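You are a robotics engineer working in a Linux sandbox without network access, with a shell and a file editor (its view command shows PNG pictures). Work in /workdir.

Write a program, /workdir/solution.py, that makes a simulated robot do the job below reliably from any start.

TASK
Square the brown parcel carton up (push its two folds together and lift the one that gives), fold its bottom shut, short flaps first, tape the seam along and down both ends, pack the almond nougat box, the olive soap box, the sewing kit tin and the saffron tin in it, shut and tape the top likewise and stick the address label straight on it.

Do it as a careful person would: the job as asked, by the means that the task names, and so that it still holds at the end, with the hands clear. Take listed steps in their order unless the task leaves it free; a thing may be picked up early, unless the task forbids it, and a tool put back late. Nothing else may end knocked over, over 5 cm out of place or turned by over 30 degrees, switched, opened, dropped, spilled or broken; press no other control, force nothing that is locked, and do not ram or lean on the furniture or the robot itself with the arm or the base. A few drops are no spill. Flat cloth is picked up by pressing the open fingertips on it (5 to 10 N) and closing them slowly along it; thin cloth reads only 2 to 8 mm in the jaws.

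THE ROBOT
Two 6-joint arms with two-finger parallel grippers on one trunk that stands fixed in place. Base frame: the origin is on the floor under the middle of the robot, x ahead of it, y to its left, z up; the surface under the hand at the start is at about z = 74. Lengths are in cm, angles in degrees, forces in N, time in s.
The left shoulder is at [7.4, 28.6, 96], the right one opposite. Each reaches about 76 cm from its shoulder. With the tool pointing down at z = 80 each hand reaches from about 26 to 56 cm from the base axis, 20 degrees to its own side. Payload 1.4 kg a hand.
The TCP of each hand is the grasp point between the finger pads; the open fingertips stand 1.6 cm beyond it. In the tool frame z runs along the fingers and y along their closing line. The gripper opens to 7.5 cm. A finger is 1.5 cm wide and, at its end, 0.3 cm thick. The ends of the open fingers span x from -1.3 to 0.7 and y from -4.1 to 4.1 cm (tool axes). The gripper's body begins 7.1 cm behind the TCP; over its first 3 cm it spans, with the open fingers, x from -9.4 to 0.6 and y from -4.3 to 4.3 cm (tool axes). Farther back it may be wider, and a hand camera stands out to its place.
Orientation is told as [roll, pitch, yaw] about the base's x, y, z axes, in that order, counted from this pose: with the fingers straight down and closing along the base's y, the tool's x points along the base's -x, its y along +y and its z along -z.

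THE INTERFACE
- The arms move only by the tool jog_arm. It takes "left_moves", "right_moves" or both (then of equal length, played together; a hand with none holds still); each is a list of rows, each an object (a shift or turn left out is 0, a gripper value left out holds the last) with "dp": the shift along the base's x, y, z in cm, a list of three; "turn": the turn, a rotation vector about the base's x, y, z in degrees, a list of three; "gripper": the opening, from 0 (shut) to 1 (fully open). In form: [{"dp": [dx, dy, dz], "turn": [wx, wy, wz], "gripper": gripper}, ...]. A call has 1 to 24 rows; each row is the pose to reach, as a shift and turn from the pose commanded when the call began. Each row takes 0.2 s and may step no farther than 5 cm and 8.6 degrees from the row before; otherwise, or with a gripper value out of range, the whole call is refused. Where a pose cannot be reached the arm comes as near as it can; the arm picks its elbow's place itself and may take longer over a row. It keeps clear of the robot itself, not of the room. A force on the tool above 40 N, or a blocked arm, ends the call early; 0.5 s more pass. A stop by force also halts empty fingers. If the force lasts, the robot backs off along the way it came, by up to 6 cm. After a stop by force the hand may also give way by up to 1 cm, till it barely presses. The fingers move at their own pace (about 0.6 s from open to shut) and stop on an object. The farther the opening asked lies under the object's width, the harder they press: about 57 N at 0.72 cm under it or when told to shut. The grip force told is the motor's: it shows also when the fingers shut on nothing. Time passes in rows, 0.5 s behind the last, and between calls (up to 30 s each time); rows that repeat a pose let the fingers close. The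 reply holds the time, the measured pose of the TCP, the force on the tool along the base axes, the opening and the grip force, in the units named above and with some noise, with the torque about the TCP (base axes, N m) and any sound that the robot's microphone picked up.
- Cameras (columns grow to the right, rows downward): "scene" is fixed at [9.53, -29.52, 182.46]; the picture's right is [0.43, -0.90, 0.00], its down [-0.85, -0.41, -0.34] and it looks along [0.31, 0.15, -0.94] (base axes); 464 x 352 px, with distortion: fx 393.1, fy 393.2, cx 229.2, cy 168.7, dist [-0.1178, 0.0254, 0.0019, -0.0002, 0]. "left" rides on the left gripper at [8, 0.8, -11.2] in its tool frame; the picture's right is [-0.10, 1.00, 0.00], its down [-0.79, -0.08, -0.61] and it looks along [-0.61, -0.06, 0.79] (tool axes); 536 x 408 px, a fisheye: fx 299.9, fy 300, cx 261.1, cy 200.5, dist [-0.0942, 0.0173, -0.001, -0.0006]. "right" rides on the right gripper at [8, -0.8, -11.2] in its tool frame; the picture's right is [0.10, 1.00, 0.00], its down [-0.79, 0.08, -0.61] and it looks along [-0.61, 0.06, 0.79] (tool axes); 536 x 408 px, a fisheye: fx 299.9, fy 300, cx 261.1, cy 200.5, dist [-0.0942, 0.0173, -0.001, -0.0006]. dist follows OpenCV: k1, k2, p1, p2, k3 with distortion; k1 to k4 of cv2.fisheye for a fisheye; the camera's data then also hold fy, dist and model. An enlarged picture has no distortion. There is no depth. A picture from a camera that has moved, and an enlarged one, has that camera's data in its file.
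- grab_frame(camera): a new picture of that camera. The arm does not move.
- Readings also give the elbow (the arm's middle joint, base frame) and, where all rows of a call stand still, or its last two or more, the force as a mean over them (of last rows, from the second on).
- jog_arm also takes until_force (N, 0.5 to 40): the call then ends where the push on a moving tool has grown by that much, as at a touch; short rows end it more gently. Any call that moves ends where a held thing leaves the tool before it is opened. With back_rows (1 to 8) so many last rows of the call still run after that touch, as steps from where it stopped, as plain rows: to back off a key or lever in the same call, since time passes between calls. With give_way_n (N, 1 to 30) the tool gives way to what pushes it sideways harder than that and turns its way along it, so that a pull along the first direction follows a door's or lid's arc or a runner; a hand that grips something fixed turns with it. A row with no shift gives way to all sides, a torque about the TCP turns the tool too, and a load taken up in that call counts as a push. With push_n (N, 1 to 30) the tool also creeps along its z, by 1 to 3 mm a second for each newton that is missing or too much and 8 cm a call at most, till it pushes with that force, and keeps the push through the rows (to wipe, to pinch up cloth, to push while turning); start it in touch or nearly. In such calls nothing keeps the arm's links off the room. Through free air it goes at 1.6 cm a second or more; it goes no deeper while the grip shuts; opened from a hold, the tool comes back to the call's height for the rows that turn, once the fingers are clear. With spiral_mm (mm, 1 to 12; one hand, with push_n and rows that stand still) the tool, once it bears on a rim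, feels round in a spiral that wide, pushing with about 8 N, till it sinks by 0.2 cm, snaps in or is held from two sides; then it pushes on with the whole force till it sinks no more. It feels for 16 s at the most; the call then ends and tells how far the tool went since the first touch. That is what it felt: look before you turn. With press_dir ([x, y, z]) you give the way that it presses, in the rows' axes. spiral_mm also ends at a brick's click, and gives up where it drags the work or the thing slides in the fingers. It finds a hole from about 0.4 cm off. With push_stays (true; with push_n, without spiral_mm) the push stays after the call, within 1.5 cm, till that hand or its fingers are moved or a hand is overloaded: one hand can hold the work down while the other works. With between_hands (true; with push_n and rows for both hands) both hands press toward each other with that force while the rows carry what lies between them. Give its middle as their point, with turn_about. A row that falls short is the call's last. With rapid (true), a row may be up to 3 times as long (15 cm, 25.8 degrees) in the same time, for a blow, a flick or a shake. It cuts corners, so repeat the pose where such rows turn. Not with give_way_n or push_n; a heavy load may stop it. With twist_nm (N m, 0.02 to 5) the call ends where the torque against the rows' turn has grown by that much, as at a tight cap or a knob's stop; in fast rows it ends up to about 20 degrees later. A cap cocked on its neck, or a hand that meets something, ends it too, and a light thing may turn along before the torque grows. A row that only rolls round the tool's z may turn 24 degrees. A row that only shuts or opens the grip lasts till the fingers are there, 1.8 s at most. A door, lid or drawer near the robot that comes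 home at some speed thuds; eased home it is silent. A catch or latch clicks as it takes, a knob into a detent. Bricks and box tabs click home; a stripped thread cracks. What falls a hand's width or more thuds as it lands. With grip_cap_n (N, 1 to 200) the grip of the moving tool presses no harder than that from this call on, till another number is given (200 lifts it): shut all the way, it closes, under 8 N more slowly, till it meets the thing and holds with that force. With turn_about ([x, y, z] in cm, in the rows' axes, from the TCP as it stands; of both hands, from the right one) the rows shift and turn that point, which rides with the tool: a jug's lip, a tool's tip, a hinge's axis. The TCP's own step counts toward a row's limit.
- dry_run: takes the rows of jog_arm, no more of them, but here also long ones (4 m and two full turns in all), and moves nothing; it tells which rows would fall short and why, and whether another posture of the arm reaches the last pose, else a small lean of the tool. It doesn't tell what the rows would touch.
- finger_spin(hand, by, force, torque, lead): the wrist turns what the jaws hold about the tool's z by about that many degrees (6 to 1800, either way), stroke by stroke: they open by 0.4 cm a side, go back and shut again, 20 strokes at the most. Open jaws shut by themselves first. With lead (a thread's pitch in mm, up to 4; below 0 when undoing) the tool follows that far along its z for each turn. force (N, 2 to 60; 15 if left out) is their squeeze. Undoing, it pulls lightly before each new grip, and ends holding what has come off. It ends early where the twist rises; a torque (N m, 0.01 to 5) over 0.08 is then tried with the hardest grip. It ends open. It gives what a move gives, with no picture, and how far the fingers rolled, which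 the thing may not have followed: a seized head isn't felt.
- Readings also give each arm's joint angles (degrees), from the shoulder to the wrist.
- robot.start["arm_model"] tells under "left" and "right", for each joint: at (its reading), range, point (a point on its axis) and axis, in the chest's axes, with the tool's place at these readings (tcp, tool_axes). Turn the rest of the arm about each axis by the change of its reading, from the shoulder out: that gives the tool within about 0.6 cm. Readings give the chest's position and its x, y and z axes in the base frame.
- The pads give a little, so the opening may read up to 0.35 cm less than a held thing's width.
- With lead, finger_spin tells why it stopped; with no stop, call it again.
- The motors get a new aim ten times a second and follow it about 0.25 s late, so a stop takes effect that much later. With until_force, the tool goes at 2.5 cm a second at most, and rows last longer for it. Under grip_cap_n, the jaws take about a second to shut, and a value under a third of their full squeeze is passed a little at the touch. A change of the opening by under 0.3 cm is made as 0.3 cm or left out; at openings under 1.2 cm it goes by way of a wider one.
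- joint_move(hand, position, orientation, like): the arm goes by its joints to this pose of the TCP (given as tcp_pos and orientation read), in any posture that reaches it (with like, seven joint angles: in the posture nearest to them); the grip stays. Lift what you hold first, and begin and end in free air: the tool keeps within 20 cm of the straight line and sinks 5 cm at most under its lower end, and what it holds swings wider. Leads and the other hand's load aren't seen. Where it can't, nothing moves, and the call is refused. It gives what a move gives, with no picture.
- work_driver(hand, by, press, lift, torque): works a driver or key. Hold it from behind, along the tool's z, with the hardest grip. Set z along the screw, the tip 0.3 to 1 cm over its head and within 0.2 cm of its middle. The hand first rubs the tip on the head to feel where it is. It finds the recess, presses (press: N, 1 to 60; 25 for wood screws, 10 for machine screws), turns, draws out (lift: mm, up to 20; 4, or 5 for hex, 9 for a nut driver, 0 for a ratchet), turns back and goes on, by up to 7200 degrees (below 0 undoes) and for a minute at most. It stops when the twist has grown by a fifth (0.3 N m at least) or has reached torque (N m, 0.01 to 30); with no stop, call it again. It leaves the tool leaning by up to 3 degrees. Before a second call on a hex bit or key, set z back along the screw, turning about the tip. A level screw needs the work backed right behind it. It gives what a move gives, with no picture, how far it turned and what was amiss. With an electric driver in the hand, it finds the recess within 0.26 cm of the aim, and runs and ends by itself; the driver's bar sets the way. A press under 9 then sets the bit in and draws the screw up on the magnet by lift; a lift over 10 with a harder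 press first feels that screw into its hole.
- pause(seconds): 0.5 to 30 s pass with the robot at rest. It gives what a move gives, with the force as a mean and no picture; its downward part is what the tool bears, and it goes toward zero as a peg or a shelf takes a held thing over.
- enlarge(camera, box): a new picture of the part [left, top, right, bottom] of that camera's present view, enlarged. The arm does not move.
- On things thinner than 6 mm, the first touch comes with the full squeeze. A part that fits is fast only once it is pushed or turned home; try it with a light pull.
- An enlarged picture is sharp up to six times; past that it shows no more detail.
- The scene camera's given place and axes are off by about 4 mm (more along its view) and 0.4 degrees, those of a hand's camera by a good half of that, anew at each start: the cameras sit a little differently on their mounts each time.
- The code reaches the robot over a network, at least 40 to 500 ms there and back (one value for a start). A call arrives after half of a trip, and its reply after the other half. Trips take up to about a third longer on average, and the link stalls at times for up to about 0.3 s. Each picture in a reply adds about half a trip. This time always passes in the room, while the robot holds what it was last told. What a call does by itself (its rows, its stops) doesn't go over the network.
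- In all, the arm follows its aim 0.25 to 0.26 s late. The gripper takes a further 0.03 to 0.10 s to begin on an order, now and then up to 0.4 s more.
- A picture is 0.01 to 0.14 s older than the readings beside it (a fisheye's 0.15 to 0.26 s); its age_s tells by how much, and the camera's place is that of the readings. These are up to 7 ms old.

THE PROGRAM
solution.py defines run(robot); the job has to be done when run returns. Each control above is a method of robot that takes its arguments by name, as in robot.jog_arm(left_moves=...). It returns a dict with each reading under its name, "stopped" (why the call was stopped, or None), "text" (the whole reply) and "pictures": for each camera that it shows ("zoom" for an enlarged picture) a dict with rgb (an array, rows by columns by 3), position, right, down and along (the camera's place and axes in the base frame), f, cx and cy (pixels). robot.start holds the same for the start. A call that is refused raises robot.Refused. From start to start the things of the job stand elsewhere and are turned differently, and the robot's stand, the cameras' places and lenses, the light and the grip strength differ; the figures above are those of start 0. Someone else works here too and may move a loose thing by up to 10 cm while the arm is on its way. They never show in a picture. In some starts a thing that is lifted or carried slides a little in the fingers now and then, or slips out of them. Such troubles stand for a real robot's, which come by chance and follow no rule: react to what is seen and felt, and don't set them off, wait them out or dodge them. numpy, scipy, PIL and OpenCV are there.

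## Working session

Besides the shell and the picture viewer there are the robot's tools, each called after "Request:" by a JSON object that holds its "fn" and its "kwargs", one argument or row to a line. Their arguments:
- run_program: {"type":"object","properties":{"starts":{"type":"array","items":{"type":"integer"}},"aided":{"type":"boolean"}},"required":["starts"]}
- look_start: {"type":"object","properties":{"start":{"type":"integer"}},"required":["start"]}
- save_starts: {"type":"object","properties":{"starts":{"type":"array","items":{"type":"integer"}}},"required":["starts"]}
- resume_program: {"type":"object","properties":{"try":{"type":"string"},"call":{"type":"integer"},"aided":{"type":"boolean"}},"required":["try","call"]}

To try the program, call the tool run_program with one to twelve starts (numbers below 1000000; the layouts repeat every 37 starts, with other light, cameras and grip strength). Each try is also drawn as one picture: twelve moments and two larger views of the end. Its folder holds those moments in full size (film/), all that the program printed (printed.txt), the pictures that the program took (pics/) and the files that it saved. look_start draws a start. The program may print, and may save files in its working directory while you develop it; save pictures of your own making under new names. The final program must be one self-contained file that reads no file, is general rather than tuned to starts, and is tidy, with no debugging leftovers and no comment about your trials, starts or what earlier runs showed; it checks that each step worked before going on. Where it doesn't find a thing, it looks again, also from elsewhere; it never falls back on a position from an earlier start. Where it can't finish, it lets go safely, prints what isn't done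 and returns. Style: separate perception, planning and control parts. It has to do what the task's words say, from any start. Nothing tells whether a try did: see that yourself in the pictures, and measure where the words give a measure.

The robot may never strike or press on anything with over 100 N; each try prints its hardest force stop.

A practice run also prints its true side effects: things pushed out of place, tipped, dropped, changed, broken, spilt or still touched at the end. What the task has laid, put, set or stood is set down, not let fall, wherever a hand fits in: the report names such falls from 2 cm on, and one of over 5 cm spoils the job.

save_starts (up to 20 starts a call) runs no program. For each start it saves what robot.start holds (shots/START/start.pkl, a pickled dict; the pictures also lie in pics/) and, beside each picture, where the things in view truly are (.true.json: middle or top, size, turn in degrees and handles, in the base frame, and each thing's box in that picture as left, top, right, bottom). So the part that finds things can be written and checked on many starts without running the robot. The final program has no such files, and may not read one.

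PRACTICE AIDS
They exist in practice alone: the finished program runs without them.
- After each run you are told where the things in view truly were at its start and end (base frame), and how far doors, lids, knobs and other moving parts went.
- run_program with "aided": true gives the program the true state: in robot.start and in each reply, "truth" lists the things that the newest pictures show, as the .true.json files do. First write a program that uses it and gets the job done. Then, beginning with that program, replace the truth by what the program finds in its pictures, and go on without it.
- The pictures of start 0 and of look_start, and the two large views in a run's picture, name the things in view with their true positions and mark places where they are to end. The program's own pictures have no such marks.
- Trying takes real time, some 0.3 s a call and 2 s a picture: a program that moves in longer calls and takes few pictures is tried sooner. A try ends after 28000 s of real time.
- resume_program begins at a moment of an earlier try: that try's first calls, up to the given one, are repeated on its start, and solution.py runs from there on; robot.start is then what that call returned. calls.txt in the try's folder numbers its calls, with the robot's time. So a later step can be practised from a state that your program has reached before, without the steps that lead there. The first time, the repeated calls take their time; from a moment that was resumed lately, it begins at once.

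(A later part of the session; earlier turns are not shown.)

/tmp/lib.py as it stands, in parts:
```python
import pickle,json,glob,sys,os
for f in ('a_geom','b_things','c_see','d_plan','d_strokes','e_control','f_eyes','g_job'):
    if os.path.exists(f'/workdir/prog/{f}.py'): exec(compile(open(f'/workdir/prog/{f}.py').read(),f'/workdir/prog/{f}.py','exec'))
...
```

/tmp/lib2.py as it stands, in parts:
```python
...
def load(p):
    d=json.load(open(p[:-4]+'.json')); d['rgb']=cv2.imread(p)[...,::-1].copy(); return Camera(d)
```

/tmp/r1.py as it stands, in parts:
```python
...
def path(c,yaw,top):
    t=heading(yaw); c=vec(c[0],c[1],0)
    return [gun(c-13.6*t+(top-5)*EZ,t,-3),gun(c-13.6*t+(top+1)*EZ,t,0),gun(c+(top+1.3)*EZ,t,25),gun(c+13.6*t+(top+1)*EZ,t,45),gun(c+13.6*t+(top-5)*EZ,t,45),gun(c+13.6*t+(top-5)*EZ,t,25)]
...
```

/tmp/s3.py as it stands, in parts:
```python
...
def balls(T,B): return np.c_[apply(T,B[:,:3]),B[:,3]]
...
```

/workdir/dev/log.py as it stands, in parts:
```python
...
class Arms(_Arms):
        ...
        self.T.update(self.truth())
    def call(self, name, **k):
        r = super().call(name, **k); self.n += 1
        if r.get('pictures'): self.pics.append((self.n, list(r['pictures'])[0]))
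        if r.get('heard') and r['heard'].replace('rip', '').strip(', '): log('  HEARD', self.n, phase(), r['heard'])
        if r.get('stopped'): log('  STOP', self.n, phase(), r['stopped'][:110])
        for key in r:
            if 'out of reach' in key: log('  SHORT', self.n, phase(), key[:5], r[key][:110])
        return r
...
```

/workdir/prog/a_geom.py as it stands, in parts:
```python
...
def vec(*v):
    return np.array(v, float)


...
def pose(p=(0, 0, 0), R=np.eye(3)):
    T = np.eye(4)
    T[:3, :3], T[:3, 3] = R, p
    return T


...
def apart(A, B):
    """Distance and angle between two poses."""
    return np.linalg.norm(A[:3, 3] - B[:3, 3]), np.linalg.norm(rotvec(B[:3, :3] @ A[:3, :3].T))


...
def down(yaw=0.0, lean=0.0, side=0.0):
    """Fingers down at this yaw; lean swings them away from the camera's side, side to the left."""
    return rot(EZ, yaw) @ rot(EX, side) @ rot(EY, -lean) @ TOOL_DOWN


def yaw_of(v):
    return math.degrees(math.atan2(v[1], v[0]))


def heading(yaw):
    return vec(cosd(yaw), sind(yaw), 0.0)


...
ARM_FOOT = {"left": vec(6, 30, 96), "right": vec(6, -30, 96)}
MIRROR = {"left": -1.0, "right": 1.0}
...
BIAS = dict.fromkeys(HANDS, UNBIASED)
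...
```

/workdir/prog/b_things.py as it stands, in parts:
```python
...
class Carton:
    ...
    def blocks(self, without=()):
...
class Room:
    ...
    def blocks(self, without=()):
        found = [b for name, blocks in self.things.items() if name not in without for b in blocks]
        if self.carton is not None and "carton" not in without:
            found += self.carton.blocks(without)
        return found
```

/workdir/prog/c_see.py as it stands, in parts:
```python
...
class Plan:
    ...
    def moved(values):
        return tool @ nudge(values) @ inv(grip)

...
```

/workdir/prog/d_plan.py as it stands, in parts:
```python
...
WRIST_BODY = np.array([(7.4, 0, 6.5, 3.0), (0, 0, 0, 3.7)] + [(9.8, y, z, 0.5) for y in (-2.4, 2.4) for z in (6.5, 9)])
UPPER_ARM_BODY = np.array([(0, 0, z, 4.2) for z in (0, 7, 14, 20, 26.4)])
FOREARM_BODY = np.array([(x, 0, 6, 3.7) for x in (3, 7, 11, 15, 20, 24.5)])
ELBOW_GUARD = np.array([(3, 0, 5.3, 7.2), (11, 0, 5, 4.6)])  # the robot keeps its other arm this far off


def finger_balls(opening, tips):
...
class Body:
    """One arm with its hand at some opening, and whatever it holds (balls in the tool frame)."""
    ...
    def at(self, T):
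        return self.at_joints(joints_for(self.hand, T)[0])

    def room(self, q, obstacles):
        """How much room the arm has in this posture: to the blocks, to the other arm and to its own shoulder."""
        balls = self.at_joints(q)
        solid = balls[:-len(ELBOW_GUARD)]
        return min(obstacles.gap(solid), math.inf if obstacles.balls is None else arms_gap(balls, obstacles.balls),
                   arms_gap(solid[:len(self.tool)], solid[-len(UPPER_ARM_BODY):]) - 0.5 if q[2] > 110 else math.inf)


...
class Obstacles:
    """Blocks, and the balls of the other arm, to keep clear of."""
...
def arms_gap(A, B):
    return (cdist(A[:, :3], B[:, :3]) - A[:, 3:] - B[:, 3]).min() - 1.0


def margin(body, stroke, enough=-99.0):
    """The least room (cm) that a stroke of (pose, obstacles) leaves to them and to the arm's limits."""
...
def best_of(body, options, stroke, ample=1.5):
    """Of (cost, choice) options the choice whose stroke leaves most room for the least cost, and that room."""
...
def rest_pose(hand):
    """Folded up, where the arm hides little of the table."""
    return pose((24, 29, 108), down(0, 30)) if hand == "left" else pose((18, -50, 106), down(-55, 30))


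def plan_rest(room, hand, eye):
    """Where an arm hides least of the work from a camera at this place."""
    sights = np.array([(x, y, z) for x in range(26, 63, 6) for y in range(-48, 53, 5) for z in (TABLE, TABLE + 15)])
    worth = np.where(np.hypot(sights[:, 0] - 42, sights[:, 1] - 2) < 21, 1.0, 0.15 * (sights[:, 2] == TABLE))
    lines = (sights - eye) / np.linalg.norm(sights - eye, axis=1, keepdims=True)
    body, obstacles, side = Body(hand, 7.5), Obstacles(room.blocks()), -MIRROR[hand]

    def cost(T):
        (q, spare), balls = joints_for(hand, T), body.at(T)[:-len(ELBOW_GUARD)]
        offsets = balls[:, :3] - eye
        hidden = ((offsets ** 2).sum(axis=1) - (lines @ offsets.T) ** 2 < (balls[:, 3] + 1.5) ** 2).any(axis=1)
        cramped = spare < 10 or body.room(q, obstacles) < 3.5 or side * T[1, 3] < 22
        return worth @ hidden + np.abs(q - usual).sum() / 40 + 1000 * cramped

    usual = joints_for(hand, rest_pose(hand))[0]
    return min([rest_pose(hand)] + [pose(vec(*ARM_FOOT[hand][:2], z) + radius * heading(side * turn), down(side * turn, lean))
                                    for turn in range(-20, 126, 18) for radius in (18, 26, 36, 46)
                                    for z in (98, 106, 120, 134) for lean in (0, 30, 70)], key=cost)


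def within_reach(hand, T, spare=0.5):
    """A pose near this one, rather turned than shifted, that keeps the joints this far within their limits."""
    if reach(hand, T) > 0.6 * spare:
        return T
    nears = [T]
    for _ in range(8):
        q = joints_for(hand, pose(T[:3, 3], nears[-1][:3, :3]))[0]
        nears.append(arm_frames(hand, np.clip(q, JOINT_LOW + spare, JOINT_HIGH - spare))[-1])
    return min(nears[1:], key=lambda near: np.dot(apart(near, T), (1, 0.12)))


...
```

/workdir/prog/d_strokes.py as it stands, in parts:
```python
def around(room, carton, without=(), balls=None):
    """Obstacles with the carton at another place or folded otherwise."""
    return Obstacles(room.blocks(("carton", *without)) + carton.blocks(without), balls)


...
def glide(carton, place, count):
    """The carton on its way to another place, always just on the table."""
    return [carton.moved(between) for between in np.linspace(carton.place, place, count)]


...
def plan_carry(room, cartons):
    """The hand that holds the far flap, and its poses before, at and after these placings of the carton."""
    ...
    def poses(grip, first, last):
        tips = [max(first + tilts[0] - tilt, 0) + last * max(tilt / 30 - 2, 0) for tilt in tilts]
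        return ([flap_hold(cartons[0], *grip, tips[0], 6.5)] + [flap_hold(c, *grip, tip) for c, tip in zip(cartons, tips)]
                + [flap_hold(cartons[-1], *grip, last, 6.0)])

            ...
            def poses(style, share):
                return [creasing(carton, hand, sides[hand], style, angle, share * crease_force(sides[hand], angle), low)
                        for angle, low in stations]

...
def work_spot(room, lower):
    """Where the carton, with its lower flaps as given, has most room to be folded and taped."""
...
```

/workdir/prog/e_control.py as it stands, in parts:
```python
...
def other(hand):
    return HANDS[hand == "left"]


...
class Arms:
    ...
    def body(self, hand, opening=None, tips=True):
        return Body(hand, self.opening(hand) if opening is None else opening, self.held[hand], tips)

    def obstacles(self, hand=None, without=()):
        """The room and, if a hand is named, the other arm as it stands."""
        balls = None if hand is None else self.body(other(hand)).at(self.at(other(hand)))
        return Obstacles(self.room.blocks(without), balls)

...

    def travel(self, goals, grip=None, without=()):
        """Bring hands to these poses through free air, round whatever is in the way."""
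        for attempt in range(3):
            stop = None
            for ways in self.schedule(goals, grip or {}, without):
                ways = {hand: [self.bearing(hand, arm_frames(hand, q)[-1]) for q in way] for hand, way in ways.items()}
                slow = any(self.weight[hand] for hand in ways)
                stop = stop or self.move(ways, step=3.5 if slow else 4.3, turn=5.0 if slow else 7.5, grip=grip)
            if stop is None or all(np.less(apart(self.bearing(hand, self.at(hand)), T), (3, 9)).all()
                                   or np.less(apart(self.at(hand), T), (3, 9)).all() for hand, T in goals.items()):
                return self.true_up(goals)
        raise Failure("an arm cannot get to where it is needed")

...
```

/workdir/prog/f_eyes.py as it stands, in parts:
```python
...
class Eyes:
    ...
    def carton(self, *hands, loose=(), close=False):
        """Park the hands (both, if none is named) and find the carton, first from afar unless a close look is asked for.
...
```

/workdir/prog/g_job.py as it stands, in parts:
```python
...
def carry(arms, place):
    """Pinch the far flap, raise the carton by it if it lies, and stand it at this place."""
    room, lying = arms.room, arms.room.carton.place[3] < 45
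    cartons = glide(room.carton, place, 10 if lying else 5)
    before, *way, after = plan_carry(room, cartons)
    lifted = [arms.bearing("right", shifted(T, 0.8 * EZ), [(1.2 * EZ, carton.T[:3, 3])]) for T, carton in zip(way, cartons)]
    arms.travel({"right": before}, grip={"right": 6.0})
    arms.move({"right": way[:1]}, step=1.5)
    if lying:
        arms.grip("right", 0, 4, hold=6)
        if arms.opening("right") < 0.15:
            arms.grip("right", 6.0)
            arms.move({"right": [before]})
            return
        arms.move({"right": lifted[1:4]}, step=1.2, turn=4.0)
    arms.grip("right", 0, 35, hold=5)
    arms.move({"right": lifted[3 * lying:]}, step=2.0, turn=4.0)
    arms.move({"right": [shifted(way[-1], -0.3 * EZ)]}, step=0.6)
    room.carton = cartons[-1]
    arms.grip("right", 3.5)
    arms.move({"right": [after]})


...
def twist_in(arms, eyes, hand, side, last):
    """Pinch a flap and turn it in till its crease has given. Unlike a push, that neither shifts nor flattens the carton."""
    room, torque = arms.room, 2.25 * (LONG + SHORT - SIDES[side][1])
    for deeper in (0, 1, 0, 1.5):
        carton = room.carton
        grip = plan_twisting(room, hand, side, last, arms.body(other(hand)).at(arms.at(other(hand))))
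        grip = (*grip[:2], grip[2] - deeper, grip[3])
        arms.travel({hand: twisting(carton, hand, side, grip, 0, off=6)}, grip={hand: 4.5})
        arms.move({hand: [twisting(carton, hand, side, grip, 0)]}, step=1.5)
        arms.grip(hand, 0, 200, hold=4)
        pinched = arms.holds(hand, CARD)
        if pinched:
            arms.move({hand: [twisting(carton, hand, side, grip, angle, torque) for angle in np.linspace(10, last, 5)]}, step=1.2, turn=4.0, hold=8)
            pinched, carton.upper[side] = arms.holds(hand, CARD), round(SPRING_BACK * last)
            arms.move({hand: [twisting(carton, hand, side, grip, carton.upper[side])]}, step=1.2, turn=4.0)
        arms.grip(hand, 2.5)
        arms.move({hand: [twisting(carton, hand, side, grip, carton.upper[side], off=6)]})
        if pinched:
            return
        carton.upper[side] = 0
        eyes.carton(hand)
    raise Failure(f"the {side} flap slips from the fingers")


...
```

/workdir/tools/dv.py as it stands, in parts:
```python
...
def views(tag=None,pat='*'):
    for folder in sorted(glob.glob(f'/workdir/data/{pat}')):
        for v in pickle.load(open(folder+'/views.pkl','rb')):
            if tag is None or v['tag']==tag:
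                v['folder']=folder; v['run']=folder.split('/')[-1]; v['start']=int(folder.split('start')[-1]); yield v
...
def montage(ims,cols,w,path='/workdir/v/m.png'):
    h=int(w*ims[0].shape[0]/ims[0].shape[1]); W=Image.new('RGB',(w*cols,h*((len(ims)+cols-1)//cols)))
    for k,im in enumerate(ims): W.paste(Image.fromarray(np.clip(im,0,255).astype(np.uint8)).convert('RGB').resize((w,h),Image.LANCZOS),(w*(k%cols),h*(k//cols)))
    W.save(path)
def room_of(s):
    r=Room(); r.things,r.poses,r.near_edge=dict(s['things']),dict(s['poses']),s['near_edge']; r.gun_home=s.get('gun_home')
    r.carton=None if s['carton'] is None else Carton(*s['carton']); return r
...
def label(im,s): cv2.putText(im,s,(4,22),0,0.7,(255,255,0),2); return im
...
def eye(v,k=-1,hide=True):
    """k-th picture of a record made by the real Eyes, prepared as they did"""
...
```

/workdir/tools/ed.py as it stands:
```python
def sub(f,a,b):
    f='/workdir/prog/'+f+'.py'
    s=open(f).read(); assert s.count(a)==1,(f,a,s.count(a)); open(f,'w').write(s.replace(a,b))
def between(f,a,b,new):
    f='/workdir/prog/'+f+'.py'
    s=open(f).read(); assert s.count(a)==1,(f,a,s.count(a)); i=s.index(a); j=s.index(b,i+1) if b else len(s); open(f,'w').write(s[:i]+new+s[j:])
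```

```bash
cd /workdir; export OMP_NUM_THREADS=1 OPENBLAS_NUM_THREADS=1; cat > /tmp/a.py <<'E'
exec(open('/workdir/tools/dv.py').read())
for run in ('149_start7',)+tuple(os.path.basename(p) for p in sorted(glob.glob('/workdir/runs/149_start*')) if not p.endswith('start7')):
    tr=pickle.load(open(f'/workdir/runs/{run}/trace.pkl','rb'))
    S=pickle.load(open(f'/workdir/runs/{run}/snaps.pkl','rb'))
    BIAS.update(S[max(S)]['bias'])
    g=[]
    for e in tr:
        if 'carry' in e['phase'] or 'carry' in e['phase']:
            gap=arms_gap(Body('left',7.5).at(e['at']['left']),Body('right',6).at(e['aim']['right']))
            g.append((e['n'],round(gap,1)))
    print(run,g)
    if run=='149_start7':
        e=[e for e in tr if 'carry' in e['phase']][-1]; room=room_of(e['room'])
        cartons=glide(room.carton,work_spot(room,90),10)
        P=plan_carry(room,cartons); L=Body('left',7.5).at(e['at']['left'])
        print([round(arms_gap(L,Body('right',6).at(T)),1) for T in P], [np.round(T[:3,3]) for T in P[:2]])
E
python3 /tmp/a.py; sed -n '/^def around/,/^def /p' prog/d_strokes.py
```

```text
149_start7 [(79, np.float64(19.4)), (80, np.float64(19.6)), (81, np.float64(19.6)), (82, np.float64(10.7)), (83, np.float64(10.7)), (84, np.float64(27.5)), (85, np.float64(28.1)), (86, np.float64(28.1)), (87, np.float64(26.8)), (224, np.float64(0.2)), (225, np.float64(0.1)), (226, np.float64(0.1))]
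[np.float64(-1.8), np.float64(2.7), np.float64(4.7), np.float64(2.5), np.float64(1.4), np.float64(3.1), np.float64(6.7), np.float64(12.2), np.float64(18.7), np.float64(25.1), np.float64(30.4), np.float64(29.5)] [array([23., 13., 92.]), array([29., 10., 92.])]
149_start14 [(77, np.float64(17.3)), (78, np.float64(20.1)), (79, np.float64(20.1)), (80, np.float64(18.6)), (81, np.float64(18.6)), (82, np.float64(33.9)), (83, np.float64(33.9)), (84, np.float64(33.9)), (85, np.float64(33.8)), (235, np.float64(1.0)), (236, np.float64(9.3)), (237, np.float64(9.3)), (238, np.float64(9.3)), (239, np.float64(9.3)), (240, np.float64(32.4)), (241, np.float64(32.5)), (242, np.float64(32.5)), (243, np.float64(32.5))]
149_start17 [(78, np.float64(25.4)), (79, np.float64(24.8)), (80, np.float64(24.8)), (81, np.float64(17.2)), (82, np.float64(17.2)), (83, np.float64(34.2)), (84, np.float64(34.7)), (85, np.float64(34.7)), (86, np.float64(33.6)), (225, np.float64(7.1)), (226, np.float64(9.3)), (227, np.float64(9.3)), (228, np.float64(8.6)), (229, np.float64(8.6)), (230, np.float64(34.9)), (231, np.float64(34.9)), (232, np.float64(34.9)), (233, np.float64(35.1))]
149_start18 [(79, np.float64(17.7)), (80, np.float64(20.8)), (81, np.float64(20.7)), (82, np.float64(20.0)), (83, np.float64(20.0)), (84, np.float64(34.7)), (85, np.float64(34.7)), (86, np.float64(34.7)), (87, np.float64(34.7)), (237, np.float64(7.8)), (238, np.float64(13.1)), (239, np.float64(13.1)), (240, np.float64(15.0)), (241, np.float64(15.0)), (242, np.float64(32.8)), (243, np.float64(32.8)), (244, np.float64(32.8)), (245, np.float64(32.8))]
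149_start19 [(77, np.float64(21.8)), (78, np.float64(21.4)), (79, np.float64(21.4)), (80, np.float64(13.1)), (81, np.float64(13.1)), (82, np.float64(27.4)), (83, np.float64(28.0)), (84, np.float64(28.0)), (85, np.float64(26.7)), (225, np.float64(0.0)), (226, np.float64(6.2)), (227, np.float64(6.2)), (228, np.float64(0.7)), (229, np.float64(0.7)), (230, np.float64(27.1)), (231, np.float64(27.2)), (232, np.float64(27.2)), (233, np.float64(27.2))]
149_start2 [(79, np.float64(17.1)), (80, np.float64(20.7)), (81, np.float64(20.7)), (82, np.float64(17.5)), (83, np.float64(17.5)), (84, np.float64(32.2)), (85, np.float64(32.2)), (86, np.float64(32.2)), (87, np.float64(32.2)), (229, np.float64(3.4)), (230, np.float64(11.0)), (231, np.float64(11.0)), (232, np.float64(16.6)), (233, np.float64(16.6)), (234, np.float64(31.7)), (235, np.float64(31.7)), (236, np.float64(31.7)), (237, np.float64(31.7))]
149_start20 [(81, np.float64(21.5)), (82, np.float64(22.0)), (83, np.float64(22.0)), (84, np.float64(13.0)), (85, np.float64(13.0)), (86, np.float64(25.8)), (87, np.float64(26.4)), (88, np.float64(26.4)), (89, np.float64(25.0)), (92, np.float64(24.5)), (93, np.float64(25.7)), (94, np.float64(25.7)), (95, np.float64(26.3)), (96, np.float64(26.9)), (97, np.float64(26.9)), (98, np.float64(25.6)), (101, np.float64(25.7)), (102, np.float64(27.1)), (103, np.float64(27.1)), (104, np.float64(25.8)), (105, np.float64(26.4)), (106, np.float64(26.4)), (107, np.float64(25.0)), (234, np.float64(1.5)), (235, np.float64(5.7)), (236, np.float64(5.7)), (237, np.float64(0.2)), (238, np.float64(0.2)), (239, np.float64(25.7)), (240, np.float64(25.8)), (241, np.float64(25.8)), (242, np.float64(25.0))]
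149_start21 [(76, np.float64(20.4)), (77, np.float64(20.3)), (78, np.float64(20.3)), (79, np.float64(11.7)), (80, np.float64(11.7)), (81, np.float64(28.2)), (82, np.float64(28.8)), (83, np.float64(28.8)), (84, np.float64(27.5)), (222, np.float64(0.4)), (223, np.float64(7.2)), (224, np.float64(7.2)), (225, np.float64(2.0)), (226, np.float64(2.0)), (227, np.float64(29.5)), (228, np.float64(29.5)), (229, np.float64(29.5)), (230, np.float64(29.5))]
149_start28 [(78, np.float64(22.4)), (79, np.float64(22.1)), (80, np.float64(22.1)), (81, np.float64(13.5)), (82, np.float64(13.5)), (83, np.float64(28.7)), (84, np.float64(29.2)), (85, np.float64(29.2)), (86, np.float64(28.0))]
149_start3 [(80, np.float64(22.2)), (81, np.float64(21.3)), (82, np.float64(21.3)), (83, np.float64(12.9)), (84, np.float64(12.9)), (85, np.float64(29.0)), (86, np.float64(29.5)), (87, np.float64(29.5)), (88, np.float64(28.3))]
149_start5 [(77, np.float64(17.8)), (78, np.float64(17.4)), (79, np.float64(17.4)), (80, np.float64(9.2)), (81, np.float64(9.2)), (82, np.float64(28.4)), (83, np.float64(29.0)), (84, np.float64(29.0)), (85, np.float64(27.7)), (227, np.float64(2.0)), (228, np.float64(5.8)), (229, np.float64(5.8)), (230, np.float64(2.8)), (231, np.float64(2.8)), (232, np.float64(29.3)), (233, np.float64(29.3)), (234, np.float64(29.3)), (235, np.float64(29.4))]
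149_start68 [(85, np.float64(25.5)), (86, np.float64(25.8)), (87, np.float64(25.8)), (88, np.float64(18.0)), (89, np.float64(18.0)), (90, np.float64(33.5)), (91, np.float64(33.9)), (92, np.float64(33.9)), (93, np.float64(32.9)), (234, np.float64(7.1)), (235, np.float64(10.8)), (236, np.float64(10.8)), (237, np.float64(8.2)), (238, np.float64(8.2)), (239, np.float64(34.8)), (240, np.float64(34.9)), (241, np.float64(34.9)), (242, np.float64(34.9))]
def around(room, carton, without=(), balls=None):
    """Obstacles with the carton at another place or folded otherwise."""
    return Obstacles(room.blocks(("carton", *without)) + carton.blocks(without), balls)


def tool_options(yaw=0.0, lean=10.0, side=0.0):
```

```bash
cd /workdir; export OMP_NUM_THREADS=1 OPENBLAS_NUM_THREADS=1; cp -r prog prog_149; cat > /tmp/e.py <<'E'
exec(open('/workdir/tools/ed.py').read())
sub('d_plan','''def plan_rest(room, hand, eye):''','''def rest_options(hand):
    side = -MIRROR[hand]
    return [rest_pose(hand)] + [pose(vec(*ARM_FOOT[hand][:2], z) + radius * heading(side * turn), down(side * turn, lean))
                                for turn in range(-20, 126, 18) for radius in (18, 26, 36, 46)
                                for z in (98, 106, 120, 134) for lean in (0, 30, 70)]


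def plan_aside(room, hand, now, taken):
    """The nearest resting pose that keeps well clear of these balls of the other arm."""
    obstacles = Obstacles(room.blocks(), taken)
    options = [(np.dot(apart(now, T), (1, 0.2)) / 15, T) for T in rest_options(hand)]
    return best_of(Body(hand, 7.5), options, lambda T: [(T, obstacles)], 5.0)[0]


def plan_rest(room, hand, eye):''')
between('d_plan','''    return min([rest_pose(hand)] + [pose(vec(*ARM_FOOT''','''def within_reach''','''    return min(rest_options(hand), key=cost)


''')
sub('e_control','''    def travel(self, goals, grip=None, without=()):
        """Bring hands to these poses through free air, round whatever is in the way."""
        for attempt''','''    def make_way(self, hand, poses):
        """Take the other arm, if it is parked, out of the way of these poses."""
        idle, taken = other(hand), np.vstack([self.body(hand).at(T) for T in poses])
        if apart(self.aim[idle], self.rests[idle])[0] < 2 and arms_gap(taken, self.body(idle).at(self.at(idle))) < 2:
            self.travel({idle: plan_aside(self.room, idle, self.at(idle), taken)})

    def travel(self, goals, grip=None, without=()):
        """Bring hands to these poses through free air, round whatever is in the way."""
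        for attempt''')
sub('g_job','''    arms.travel({"right": before}, grip={"right": 6.0})''','''    arms.make_way("right", [before, *way])
    arms.travel({"right": before}, grip={"right": 6.0})''')
E
python3 /tmp/e.py; sed -n '/^def plan_rest/,/^def within/p' prog/d_plan.py; cat tools/ed.py; cat tools/lib.py | head -20; echo "" | ./build.sh dev/log.py
cat > /tmp/a.py <<'E'
exec(open('/workdir/tools/dv.py').read())
import time
for run in tuple(os.path.basename(p) for p in sorted(glob.glob('/workdir/runs/149_start*'))):
    tr=pickle.load(open(f'/workdir/runs/{run}/trace.pkl','rb'))
    S=pickle.load(open(f'/workdir/runs/{run}/snaps.pkl','rb'))
    BIAS.update(S[max(S)]['bias'])
    E=[e for e in tr if 'carry' in e['phase'] and e['n']>200]
    if not E: continue
    e=E[0]; room=room_of(e['room'])
    cartons=glide(room.carton,work_spot(room,90),10)
    P=plan_carry(room,cartons); L=Body('left',7.5).at(e['at']['left'])
    taken=np.vstack([Body('right',6).at(T) for T in P[:-1]]); t=time.time()
    T=plan_aside(room,'left',e['at']['left'],taken)
    print(run,round(arms_gap(L,taken),1),np.round(e['at']['left'][:3,3]),np.round(T[:3,3]),np.round(apart(T,e['at']['left'])),round(arms_gap(Body('left',7.5).at(T),taken),1),round(Obstacles(room.blocks()).gap(Body('left',7.5).at(T)[:-2]),1),round(time.time()-t,2))
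E
python3 /tmp/a.py
```

```text
def plan_rest(room, hand, eye):
    """Where an arm hides least of the work from a camera at this place."""
    sights = np.array([(x, y, z) for x in range(26, 63, 6) for y in range(-48, 53, 5) for z in (TABLE, TABLE + 15)])
    worth = np.where(np.hypot(sights[:, 0] - 42, sights[:, 1] - 2) < 21, 1.0, 0.15 * (sights[:, 2] == TABLE))
    lines = (sights - eye) / np.linalg.norm(sights - eye, axis=1, keepdims=True)
    body, obstacles, side = Body(hand, 7.5), Obstacles(room.blocks()), -MIRROR[hand]

    def cost(T):
        (q, spare), balls = joints_for(hand, T), body.at(T)[:-len(ELBOW_GUARD)]
        offsets = balls[:, :3] - eye
        hidden = ((offsets ** 2).sum(axis=1) - (lines @ offsets.T) ** 2 < (balls[:, 3] + 1.5) ** 2).any(axis=1)
        cramped = spare < 10 or body.room(q, obstacles) < 3.5 or side * T[1, 3] < 22
        return worth @ hidden + np.abs(q - usual).sum() / 40 + 1000 * cramped

    usual = joints_for(hand, rest_pose(hand))[0]
    return min(rest_options(hand), key=cost)


def within_reach(hand, T, spare=0.5):
def sub(f,a,b):
    f='/workdir/prog/'+f+'.py'
    s=open(f).read(); assert s.count(a)==1,(f,a,s.count(a)); open(f,'w').write(s.replace(a,b))
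def between(f,a,b,new):
    f='/workdir/prog/'+f+'.py'
    s=open(f).read(); assert s.count(a)==1,(f,a,s.count(a)); i=s.index(a); j=s.index(b,i+1) if b else len(s); open(f,'w').write(s[:i]+new+s[j:])
import pickle,json,glob,sys,os
for f in ('a_geom','b_things','c_see','d_plan','d_strokes','e_control','f_eyes','g_job'):
    if os.path.exists(f'/workdir/prog/{f}.py'): exec(compile(open(f'/workdir/prog/{f}.py').read(),f'/workdir/prog/{f}.py','exec'))
np.set_printoptions(suppress=True, linewidth=200, precision=2)
def truth1(s,pat='*'):
    T={}
    for f in sorted(glob.glob(f'/workdir/shots/{s}/pics/{pat}.true.json')):
        d=json.load(open(f)); d=d if isinstance(d,list) else d.get('things',d)
        T.update({t['name'].replace('brown parcel carton ',''):t for t in d})
    return T
def truth(s):
    T={}
    if s%37==3: T['red tape gun']=dict(centre=[55.,32.5,76.9],yaw=0.)
    for k in range(s%37,200,37): T.update(truth1(k))
    T.update(truth1(s))
    return T
def start_of(s): return pickle.load(open(f'/workdir/shots/{s}/start.pkl','rb'))
def scene_of(s): return Camera(start_of(s)['pictures']['scene'])
BOUNDS={22:(17,47,57,14),10:(21,58,64.7,17),15:(19,48,60,14),35:(30,63,75,27)}
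def bounds(s): return BOUNDS.get(s%37) or pickle.load(open(f'/workdir/prog/bounds/b{s%37}.pkl','rb'))
149_start14 1.0 [ 21.  40. 106.] [ 17.  44. 106.] [ 6. 18.] 1.6 5.3 0.24
149_start17 7.0 [ 24.  29. 108.] [ 32.  29. 106.] [8. 2.] 4.9 5.8 0.04
149_start18 7.8 [ 21.  40. 106.] [ 28.  45. 106.] [8. 2.] 8.8 5.1 0.04
149_start19 0.0 [ 24.  29. 108.] [ 12.  47. 106.] [22. 70.] 2.4 3.4 0.18
149_start2 3.4 [ 12.  47. 106.] [ 12.  47. 106.] [0. 0.] 3.5 5.9 0.12
149_start20 0.5 [ 24.  29. 108.] [ 23.  35. 106.] [ 6. 16.] 2.0 5.2 0.13
149_start21 0.4 [ 24.  29. 108.] [ 21.  40. 106.] [12. 34.] 1.8 3.2 0.22
149_start5 1.1 [ 24.  29. 108.] [ 17.  44. 106.] [17. 52.] 3.8 4.6 0.18
149_start68 7.1 [ 24.  29. 108.] [ 32.  29. 106.] [8. 2.] 6.7 5.5 0.08
149_start7 -1.8 [ 24.  29. 108.] [ 24.  29. 108.] [0. 0.] -1.8 5.7 0.29
```

```bash
cd /workdir; export OMP_NUM_THREADS=1 OPENBLAS_NUM_THREADS=1; sed -n '/^def flap_hold/,/^def /p' prog/d_strokes.py; cat > /tmp/a.py <<'E'
exec(open('/workdir/tools/dv.py').read())
import time
for run in tuple(os.path.basename(p) for p in sorted(glob.glob('/workdir/runs/149_start*'))):
    tr=pickle.load(open(f'/workdir/runs/{run}/trace.pkl','rb'))
    S=pickle.load(open(f'/workdir/runs/{run}/snaps.pkl','rb'))
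    BIAS.update(S[max(S)]['bias'])
    E=[e for e in tr if 'carry' in e['phase'] and e['n']>200]
    if not E: continue
    e=E[0]; room=room_of(e['room'])
    cartons=glide(room.carton,work_spot(room,90),10)
    P=plan_carry(room,cartons); L=Body('left',7.5).at(e['at']['left'])
    out=[]
    for T in P[:6]:
        R=Body('right',6).at(T); D=cdist(L[:,:3],R[:,:3])-L[:,3:]-R[:,3]-1; i,j=np.unravel_index(D.argmin(),D.shape)
        out.append((round(float(D.min()),1),int(i-len(L)),int(j-len(R))))
    print(run,np.round(room.carton.place),out,np.round(P[0][:3,2],2),round(margin(Body('right',6),[(T,around(room,c)) for T,c in zip(P,[cartons[0],*cartons])]),1))
print(len(WRIST_BODY),len(FOREARM_BODY),len(UPPER_ARM_BODY),len(ELBOW_GUARD))
E
python3 /tmp/a.py
```

```text
def flap_hold(carton, slant, along, flip, tip=0.0, off=0.0):
    """TCP pose at the far upper flap; the hand may slant along the flap and tip outward from it."""
    R = rot(EY, tip) @ tool_axes(-cosd(slant) * EZ - sind(slant) * EY, flip * EX)
    return carton.flap_frame("far", 0) @ pose((0, along, FLAP - 2.3 - max(tip, 0) / 30 + off), R)


def plan_carry(room, cartons):
149_start14 [ 47.   6. -22.   0.] [(1.0, -7, -14), (9.3, -7, -14), (10.3, -7, -15), (8.8, -52, -14), (9.4, -52, -14), (12.6, -52, -14)] [ 0.98 -0.03 -0.2 ] 2.5
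149_start17 [ 48.  -5. -27.   0.] [(7.1, -7, -19), (9.3, -76, -19), (7.9, -76, -19), (7.0, -72, -19), (8.8, -72, -14), (11.9, -48, -19)] [ 0.94 -0.29 -0.2 ] 2.5
149_start18 [ 44.   3. -16.   0.] [(7.8, -5, -14), (13.1, -6, -14), (13.0, -6, -14), (14.4, -5, -14), (14.9, -52, -14), (16.5, -52, -14)] [ 0.95  0.24 -0.18] 1.5
149_start19 [ 45.   3. -26.   0.] [(0.0, -7, -14), (6.2, -76, -16), (3.9, -76, -19), (1.1, -76, -14), (0.9, -66, -14), (4.2, -54, -14)] [ 0.98 -0.09 -0.2 ] 2.5
149_start2 [ 45.   3. -27.   0.] [(3.4, -7, -14), (11.0, -6, -14), (12.1, -6, -14), (14.9, -6, -15), (16.9, -2, -9), (19.3, -2, -9)] [ 0.97 -0.11 -0.2 ] 1.6
149_start20 [ 45.   7. -24.   0.] [(1.5, -7, -14), (5.7, -76, -16), (3.7, -76, -16), (1.3, -64, -14), (0.5, -62, -14), (2.3, -54, -14)] [ 0.98  0.11 -0.18] 1.5
149_start21 [ 44.   2. -24.   0.] [(0.4, -7, -14), (7.2, -76, -16), (5.0, -76, -16), (2.2, -76, -14), (2.3, -66, -14), (5.4, -54, -14)] [ 0.98 -0.06 -0.2 ] 2.4
149_start5 [ 47.   3. -25.   0.] [(2.0, -7, -14), (5.8, -76, -14), (3.2, -76, -14), (1.1, -74, -14), (2.9, -66, -14), (5.9, -48, -19)] [ 0.98 -0.08 -0.2 ] 2.5
149_start68 [ 45.  -7. -32.   0.] [(7.1, -7, -14), (10.8, -76, -14), (8.5, -76, -14), (7.3, -76, -14), (8.5, -60, -14), (11.3, -48, -14)] [ 0.96 -0.19 -0.2 ] 2.4
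149_start7 [ 38.   4. -31.   0.] [(-1.8, -7, -16), (2.7, -7, -14), (4.7, -76, -16), (2.5, -76, -16), (1.4, -64, -14), (3.1, -54, -14)] [ 0.94  0.02 -0.35] 1.5
6 6 5 2
```

```bash
cd /workdir; export OMP_NUM_THREADS=1 OPENBLAS_NUM_THREADS=1; cat > /tmp/e.py <<'E'
exec(open('/workdir/tools/ed.py').read())
sub('d_strokes','''def plan_carry(room, cartons):
    """The hand that holds the far flap, and its poses before, at and after these placings of the carton."""
    obstacles = [around(room, carton) for carton in cartons]''','''def plan_carry(room, cartons, balls):
    """The right hand's poses at the far flap before, at and after these placings of the carton, clear of these balls."""
    obstacles = [around(room, carton, balls=balls) for carton in cartons]''')
sub('g_job','''    before, *way, after = plan_carry(room, cartons)
''','''    before, *way, after = plan_carry(room, cartons, arms.balls("left")[SHOULDER])
''')
sub('d_plan','''ELBOW_GUARD = np.array([(3, 0, 5.3, 7.2), (11, 0, 5, 4.6)])  # the robot keeps its other arm this far off
''','''ELBOW_GUARD = np.array([(3, 0, 5.3, 7.2), (11, 0, 5, 4.6)])  # the robot keeps its other arm this far off
SHOULDER = slice(-7, -5)  # of an arm's balls, those that stay about where they are
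''')
between('e_control','''    def obstacles(self, hand=None, without=()):''','''    def call(''','''    def balls(self, hand):
        return self.body(hand).at(self.at(hand))

''')
sub('e_control','arms_gap(taken, self.body(idle).at(self.at(idle))) < 2','arms_gap(taken, self.balls(idle)) < 2')
sub('g_job','arms.body(other(hand)).at(arms.at(other(hand)))','arms.balls(other(hand))')
sub('f_eyes','arms.body(other(hand)).at(arms.at(other(hand)))','arms.balls(other(hand))')
E
python3 /tmp/e.py; grep -n "obstacles(" prog/*.py dev/log.py | grep -v "def \|Obstacles(" ; grep -n "joint_path" prog/*.py; cat > /tmp/a.py <<'E'
exec(open('/workdir/tools/dv.py').read())
import time
for run in tuple(os.path.basename(p) for p in sorted(glob.glob('/workdir/runs/149_start*')))+('X',):
    X=run=='X'
    if X: run='149_start7'
    tr=pickle.load(open(f'/workdir/runs/{run}/trace.pkl','rb'))
    S=pickle.load(open(f'/workdir/runs/{run}/snaps.pkl','rb'))
    BIAS.update(S[max(S)]['bias'])
    E=[e for e in tr if 'carry' in e['phase'] and e['n']>200]
    if not E: continue
    e=E[0]; room=room_of(e['room'])
    if X: room.carton=room.carton.moved((42.6,4.7,-46.6,0))
    cartons=glide(room.carton,work_spot(room,90),10)
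    L=Body('left',7.5).at(e['at']['left']); P=plan_carry(room,cartons,L[SHOULDER])
    taken=np.vstack([Body('right',6).at(T) for T in P[:-1]]); t=time.time()
    T=plan_aside(room,'left',e['at']['left'],taken) if arms_gap(L,taken)<2 else e['at']['left']
    print(run,np.round(room.carton.place),round(arms_gap(L,taken),1),np.round(T[:3,3]),round(arms_gap(Body('left',7.5).at(T),taken),1),np.round(P[0][:3,2],2),round(margin(Body('right',6),[(T,around(room,c)) for T,c in zip(P,[cartons[0],*cartons])]),1))
E
python3 /tmp/a.py
```

```text
prog/a_geom.py:216:def joint_path(hand, A, B, count=12):
149_start14 [ 47.   6. -22.   0.] 4.0 [ 21.  40. 106.] 4.0 [ 0.97  0.14 -0.18] 1.5
149_start17 [ 48.  -5. -27.   0.] 7.0 [ 24.  29. 108.] 7.0 [ 0.94 -0.29 -0.2 ] 2.5
149_start18 [ 44.   3. -16.   0.] 7.8 [ 21.  40. 106.] 7.8 [ 0.95  0.24 -0.18] 1.5
149_start19 [ 45.   3. -26.   0.] 3.3 [ 24.  29. 108.] 3.3 [ 0.98  0.09 -0.18] 1.5
149_start2 [ 45.   3. -27.   0.] 3.4 [ 12.  47. 106.] 3.4 [ 0.97 -0.11 -0.2 ] 1.6
149_start20 [ 45.   7. -24.   0.] 0.5 [ 23.  35. 106.] 2.0 [ 0.98  0.11 -0.18] 1.5
149_start21 [ 44.   2. -24.   0.] 4.7 [ 24.  29. 108.] 4.7 [ 0.98  0.12 -0.18] 1.5
149_start5 [ 47.   3. -25.   0.] 1.1 [ 17.  44. 106.] 3.8 [ 0.98 -0.08 -0.2 ] 2.5
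149_start68 [ 45.  -7. -32.   0.] 7.1 [ 24.  29. 108.] 7.1 [ 0.96 -0.19 -0.2 ] 2.4
149_start7 [ 38.   4. -31.   0.] 3.7 [ 24.  29. 108.] 3.7 [ 0.93  0.19 -0.31] 1.6
149_start7 [ 43.   5. -47.   0.] 1.6 [ 24.  29. 108.] 1.6 [ 0.89 -0.01 -0.45] 1.4
```

```bash
cd /workdir; export OMP_NUM_THREADS=1 OPENBLAS_NUM_THREADS=1; python3 - <<'E'
exec(open('/workdir/tools/ed.py').read())
s=open('prog/a_geom.py').read(); i=s.index('\n\ndef joint_path'); print(s[i:]); open('prog/a_geom.py','w').write(s[:i])
E
tail -5 prog/a_geom.py; cat > /tmp/a.py <<'E'
exec(open('/workdir/tools/dv.py').read())
ims=[]
for run,lo in (('149_start28',157),('149_start3',190),('149_start20',170)):
    for v in views(None,run):
        if v['n']>=lo and v['tag'] in('find','close_look') and v['args'][-1]=='gun' and v['pics']:
            t=v['truth'].get('red tape gun',{})
            print(run,v['tag'],v['n'],v['pics'],t.get('centre'),t.get('yaw'),t.get('tilt'),None if not isinstance(v['result'],np.ndarray) else (np.round(v['result'][:3,3],1),round(yaw_of(v['result'][:3,0]))))
            if run!='149_start20' and len(ims)<12 and v['n']>164:
                for k in range(min(len(v['pics']),3)): ims.append(label(np.ascontiguousarray(eye(v,k).rgb),f"{run[9:]} {v['pics'][k][0]}"))
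montage(ims[:12],4,400)
E
python3 /tmp/a.py
```

```text
def joint_path(hand, A, B, count=12):
    """Poses from A to B along which every joint turns steadily."""
    qa, qb = joints_for(hand, A)[0], joints_for(hand, B)[0]
    return [arm_frames(hand, qa + (qb - qa) * k / count)[-1] for k in range(1, count)] + [B]

    return arm_frames(hand, bent)[-1] @ inv(arm_frames(hand, q)[-1]) @ T


def pressing(hand, T, force, point=None):
    return exerting(hand, T, [(np.asarray(force, float), T[:3, 3] if point is None else np.asarray(point, float))])
149_start28 close_look 159 [(159, 'left')] [53.8, 27.1, 76.9] 1.0 0 (array([53.8, 26.9, 76.9]), 1)
149_start28 close_look 161 [(161, 'left')] [53.8, 27.1, 76.9] 1.0 0 (array([54. , 27.2, 76.9]), 2)
149_start28 close_look 170 [(170, 'left')] [46.1, 29.7, 76.7] -33.0 176 (array([48.2, 32.1, 76.9]), -32)
149_start28 close_look 172 [(172, 'left')] [46.1, 29.7, 76.7] -33.0 176 (array([47.7, 32.7, 76.9]), -34)
149_start28 close_look 174 [(174, 'left')] [46.1, 29.7, 76.7] -33.0 176 (array([48. , 32.4, 76.9]), -34)
149_start28 find 236 [(226, 'zoom'), (228, 'left'), (230, 'left'), (232, 'left'), (234, 'left'), (236, 'left')] [45.6, 32.9, 76.7] -35.0 176 None
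149_start3 find 229 [(219, 'zoom'), (221, 'left'), (223, 'left'), (225, 'left'), (227, 'left'), (229, 'left')] [51.9, 38.6, 76.7] -24.0 176 None
149_start20 find 224 [(222, 'zoom'), (224, 'left')] [42.5, 31.3, 76.9] 5.0 0 (array([42.6, 31.7, 76.9]), 7)
149_start20 close_look 361 [(361, 'left')] [42.5, 31.3, 76.9] 5.0 0 (array([42.6, 31.7, 76.9]), 6)
149_start20 close_look 363 [(363, 'left')] [42.5, 31.3, 76.9] 5.0 0 (array([42.6, 31.6, 76.9]), 6)
149_start20 close_look 367 [(367, 'left')] [42.7, 29.0, 76.9] -5.0 0 (array([42.9, 29.3, 76.9]), -4)
149_start20 close_look 369 [(369, 'left')] [42.7, 29.0, 76.9] -5.0 0 (array([42.9, 29.3, 76.9]), -4)
149_start20 close_look 371 [(371, 'left')] [42.7, 29.0, 76.9] -5.0 0 (array([43.1, 29.2, 76.9]), -5)
149_start20 close_look 379 [(379, 'left')] [36.9, 28.8, 76.9] -21.0 0 (array([36.9, 28.8, 76.9]), -22)
149_start20 close_look 381 [(381, 'left')] [36.9, 28.8, 76.9] -21.0 0 (array([36.9, 29.1, 76.9]), -21)
149_start20 close_look 383 [(383, 'left')] [36.9, 28.8, 76.9] -21.0 0 (array([37. , 29.1, 76.9]), -21)
149_start20 close_look 387 [(387, 'left')] [36.5, 29.4, 76.9] -24.0 0 (array([36.5, 29.6, 76.9]), -24)
149_start20 close_look 389 [(389, 'left')] [36.5, 29.4, 76.9] -24.0 0 (array([36.4, 29.7, 76.9]), -24)
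149_start20 find 452 [(450, 'zoom'), (452, 'left')] [37.0, 28.4, 76.9] -22.0 0 (array([38. , 25.4, 76.9]), 31)
```

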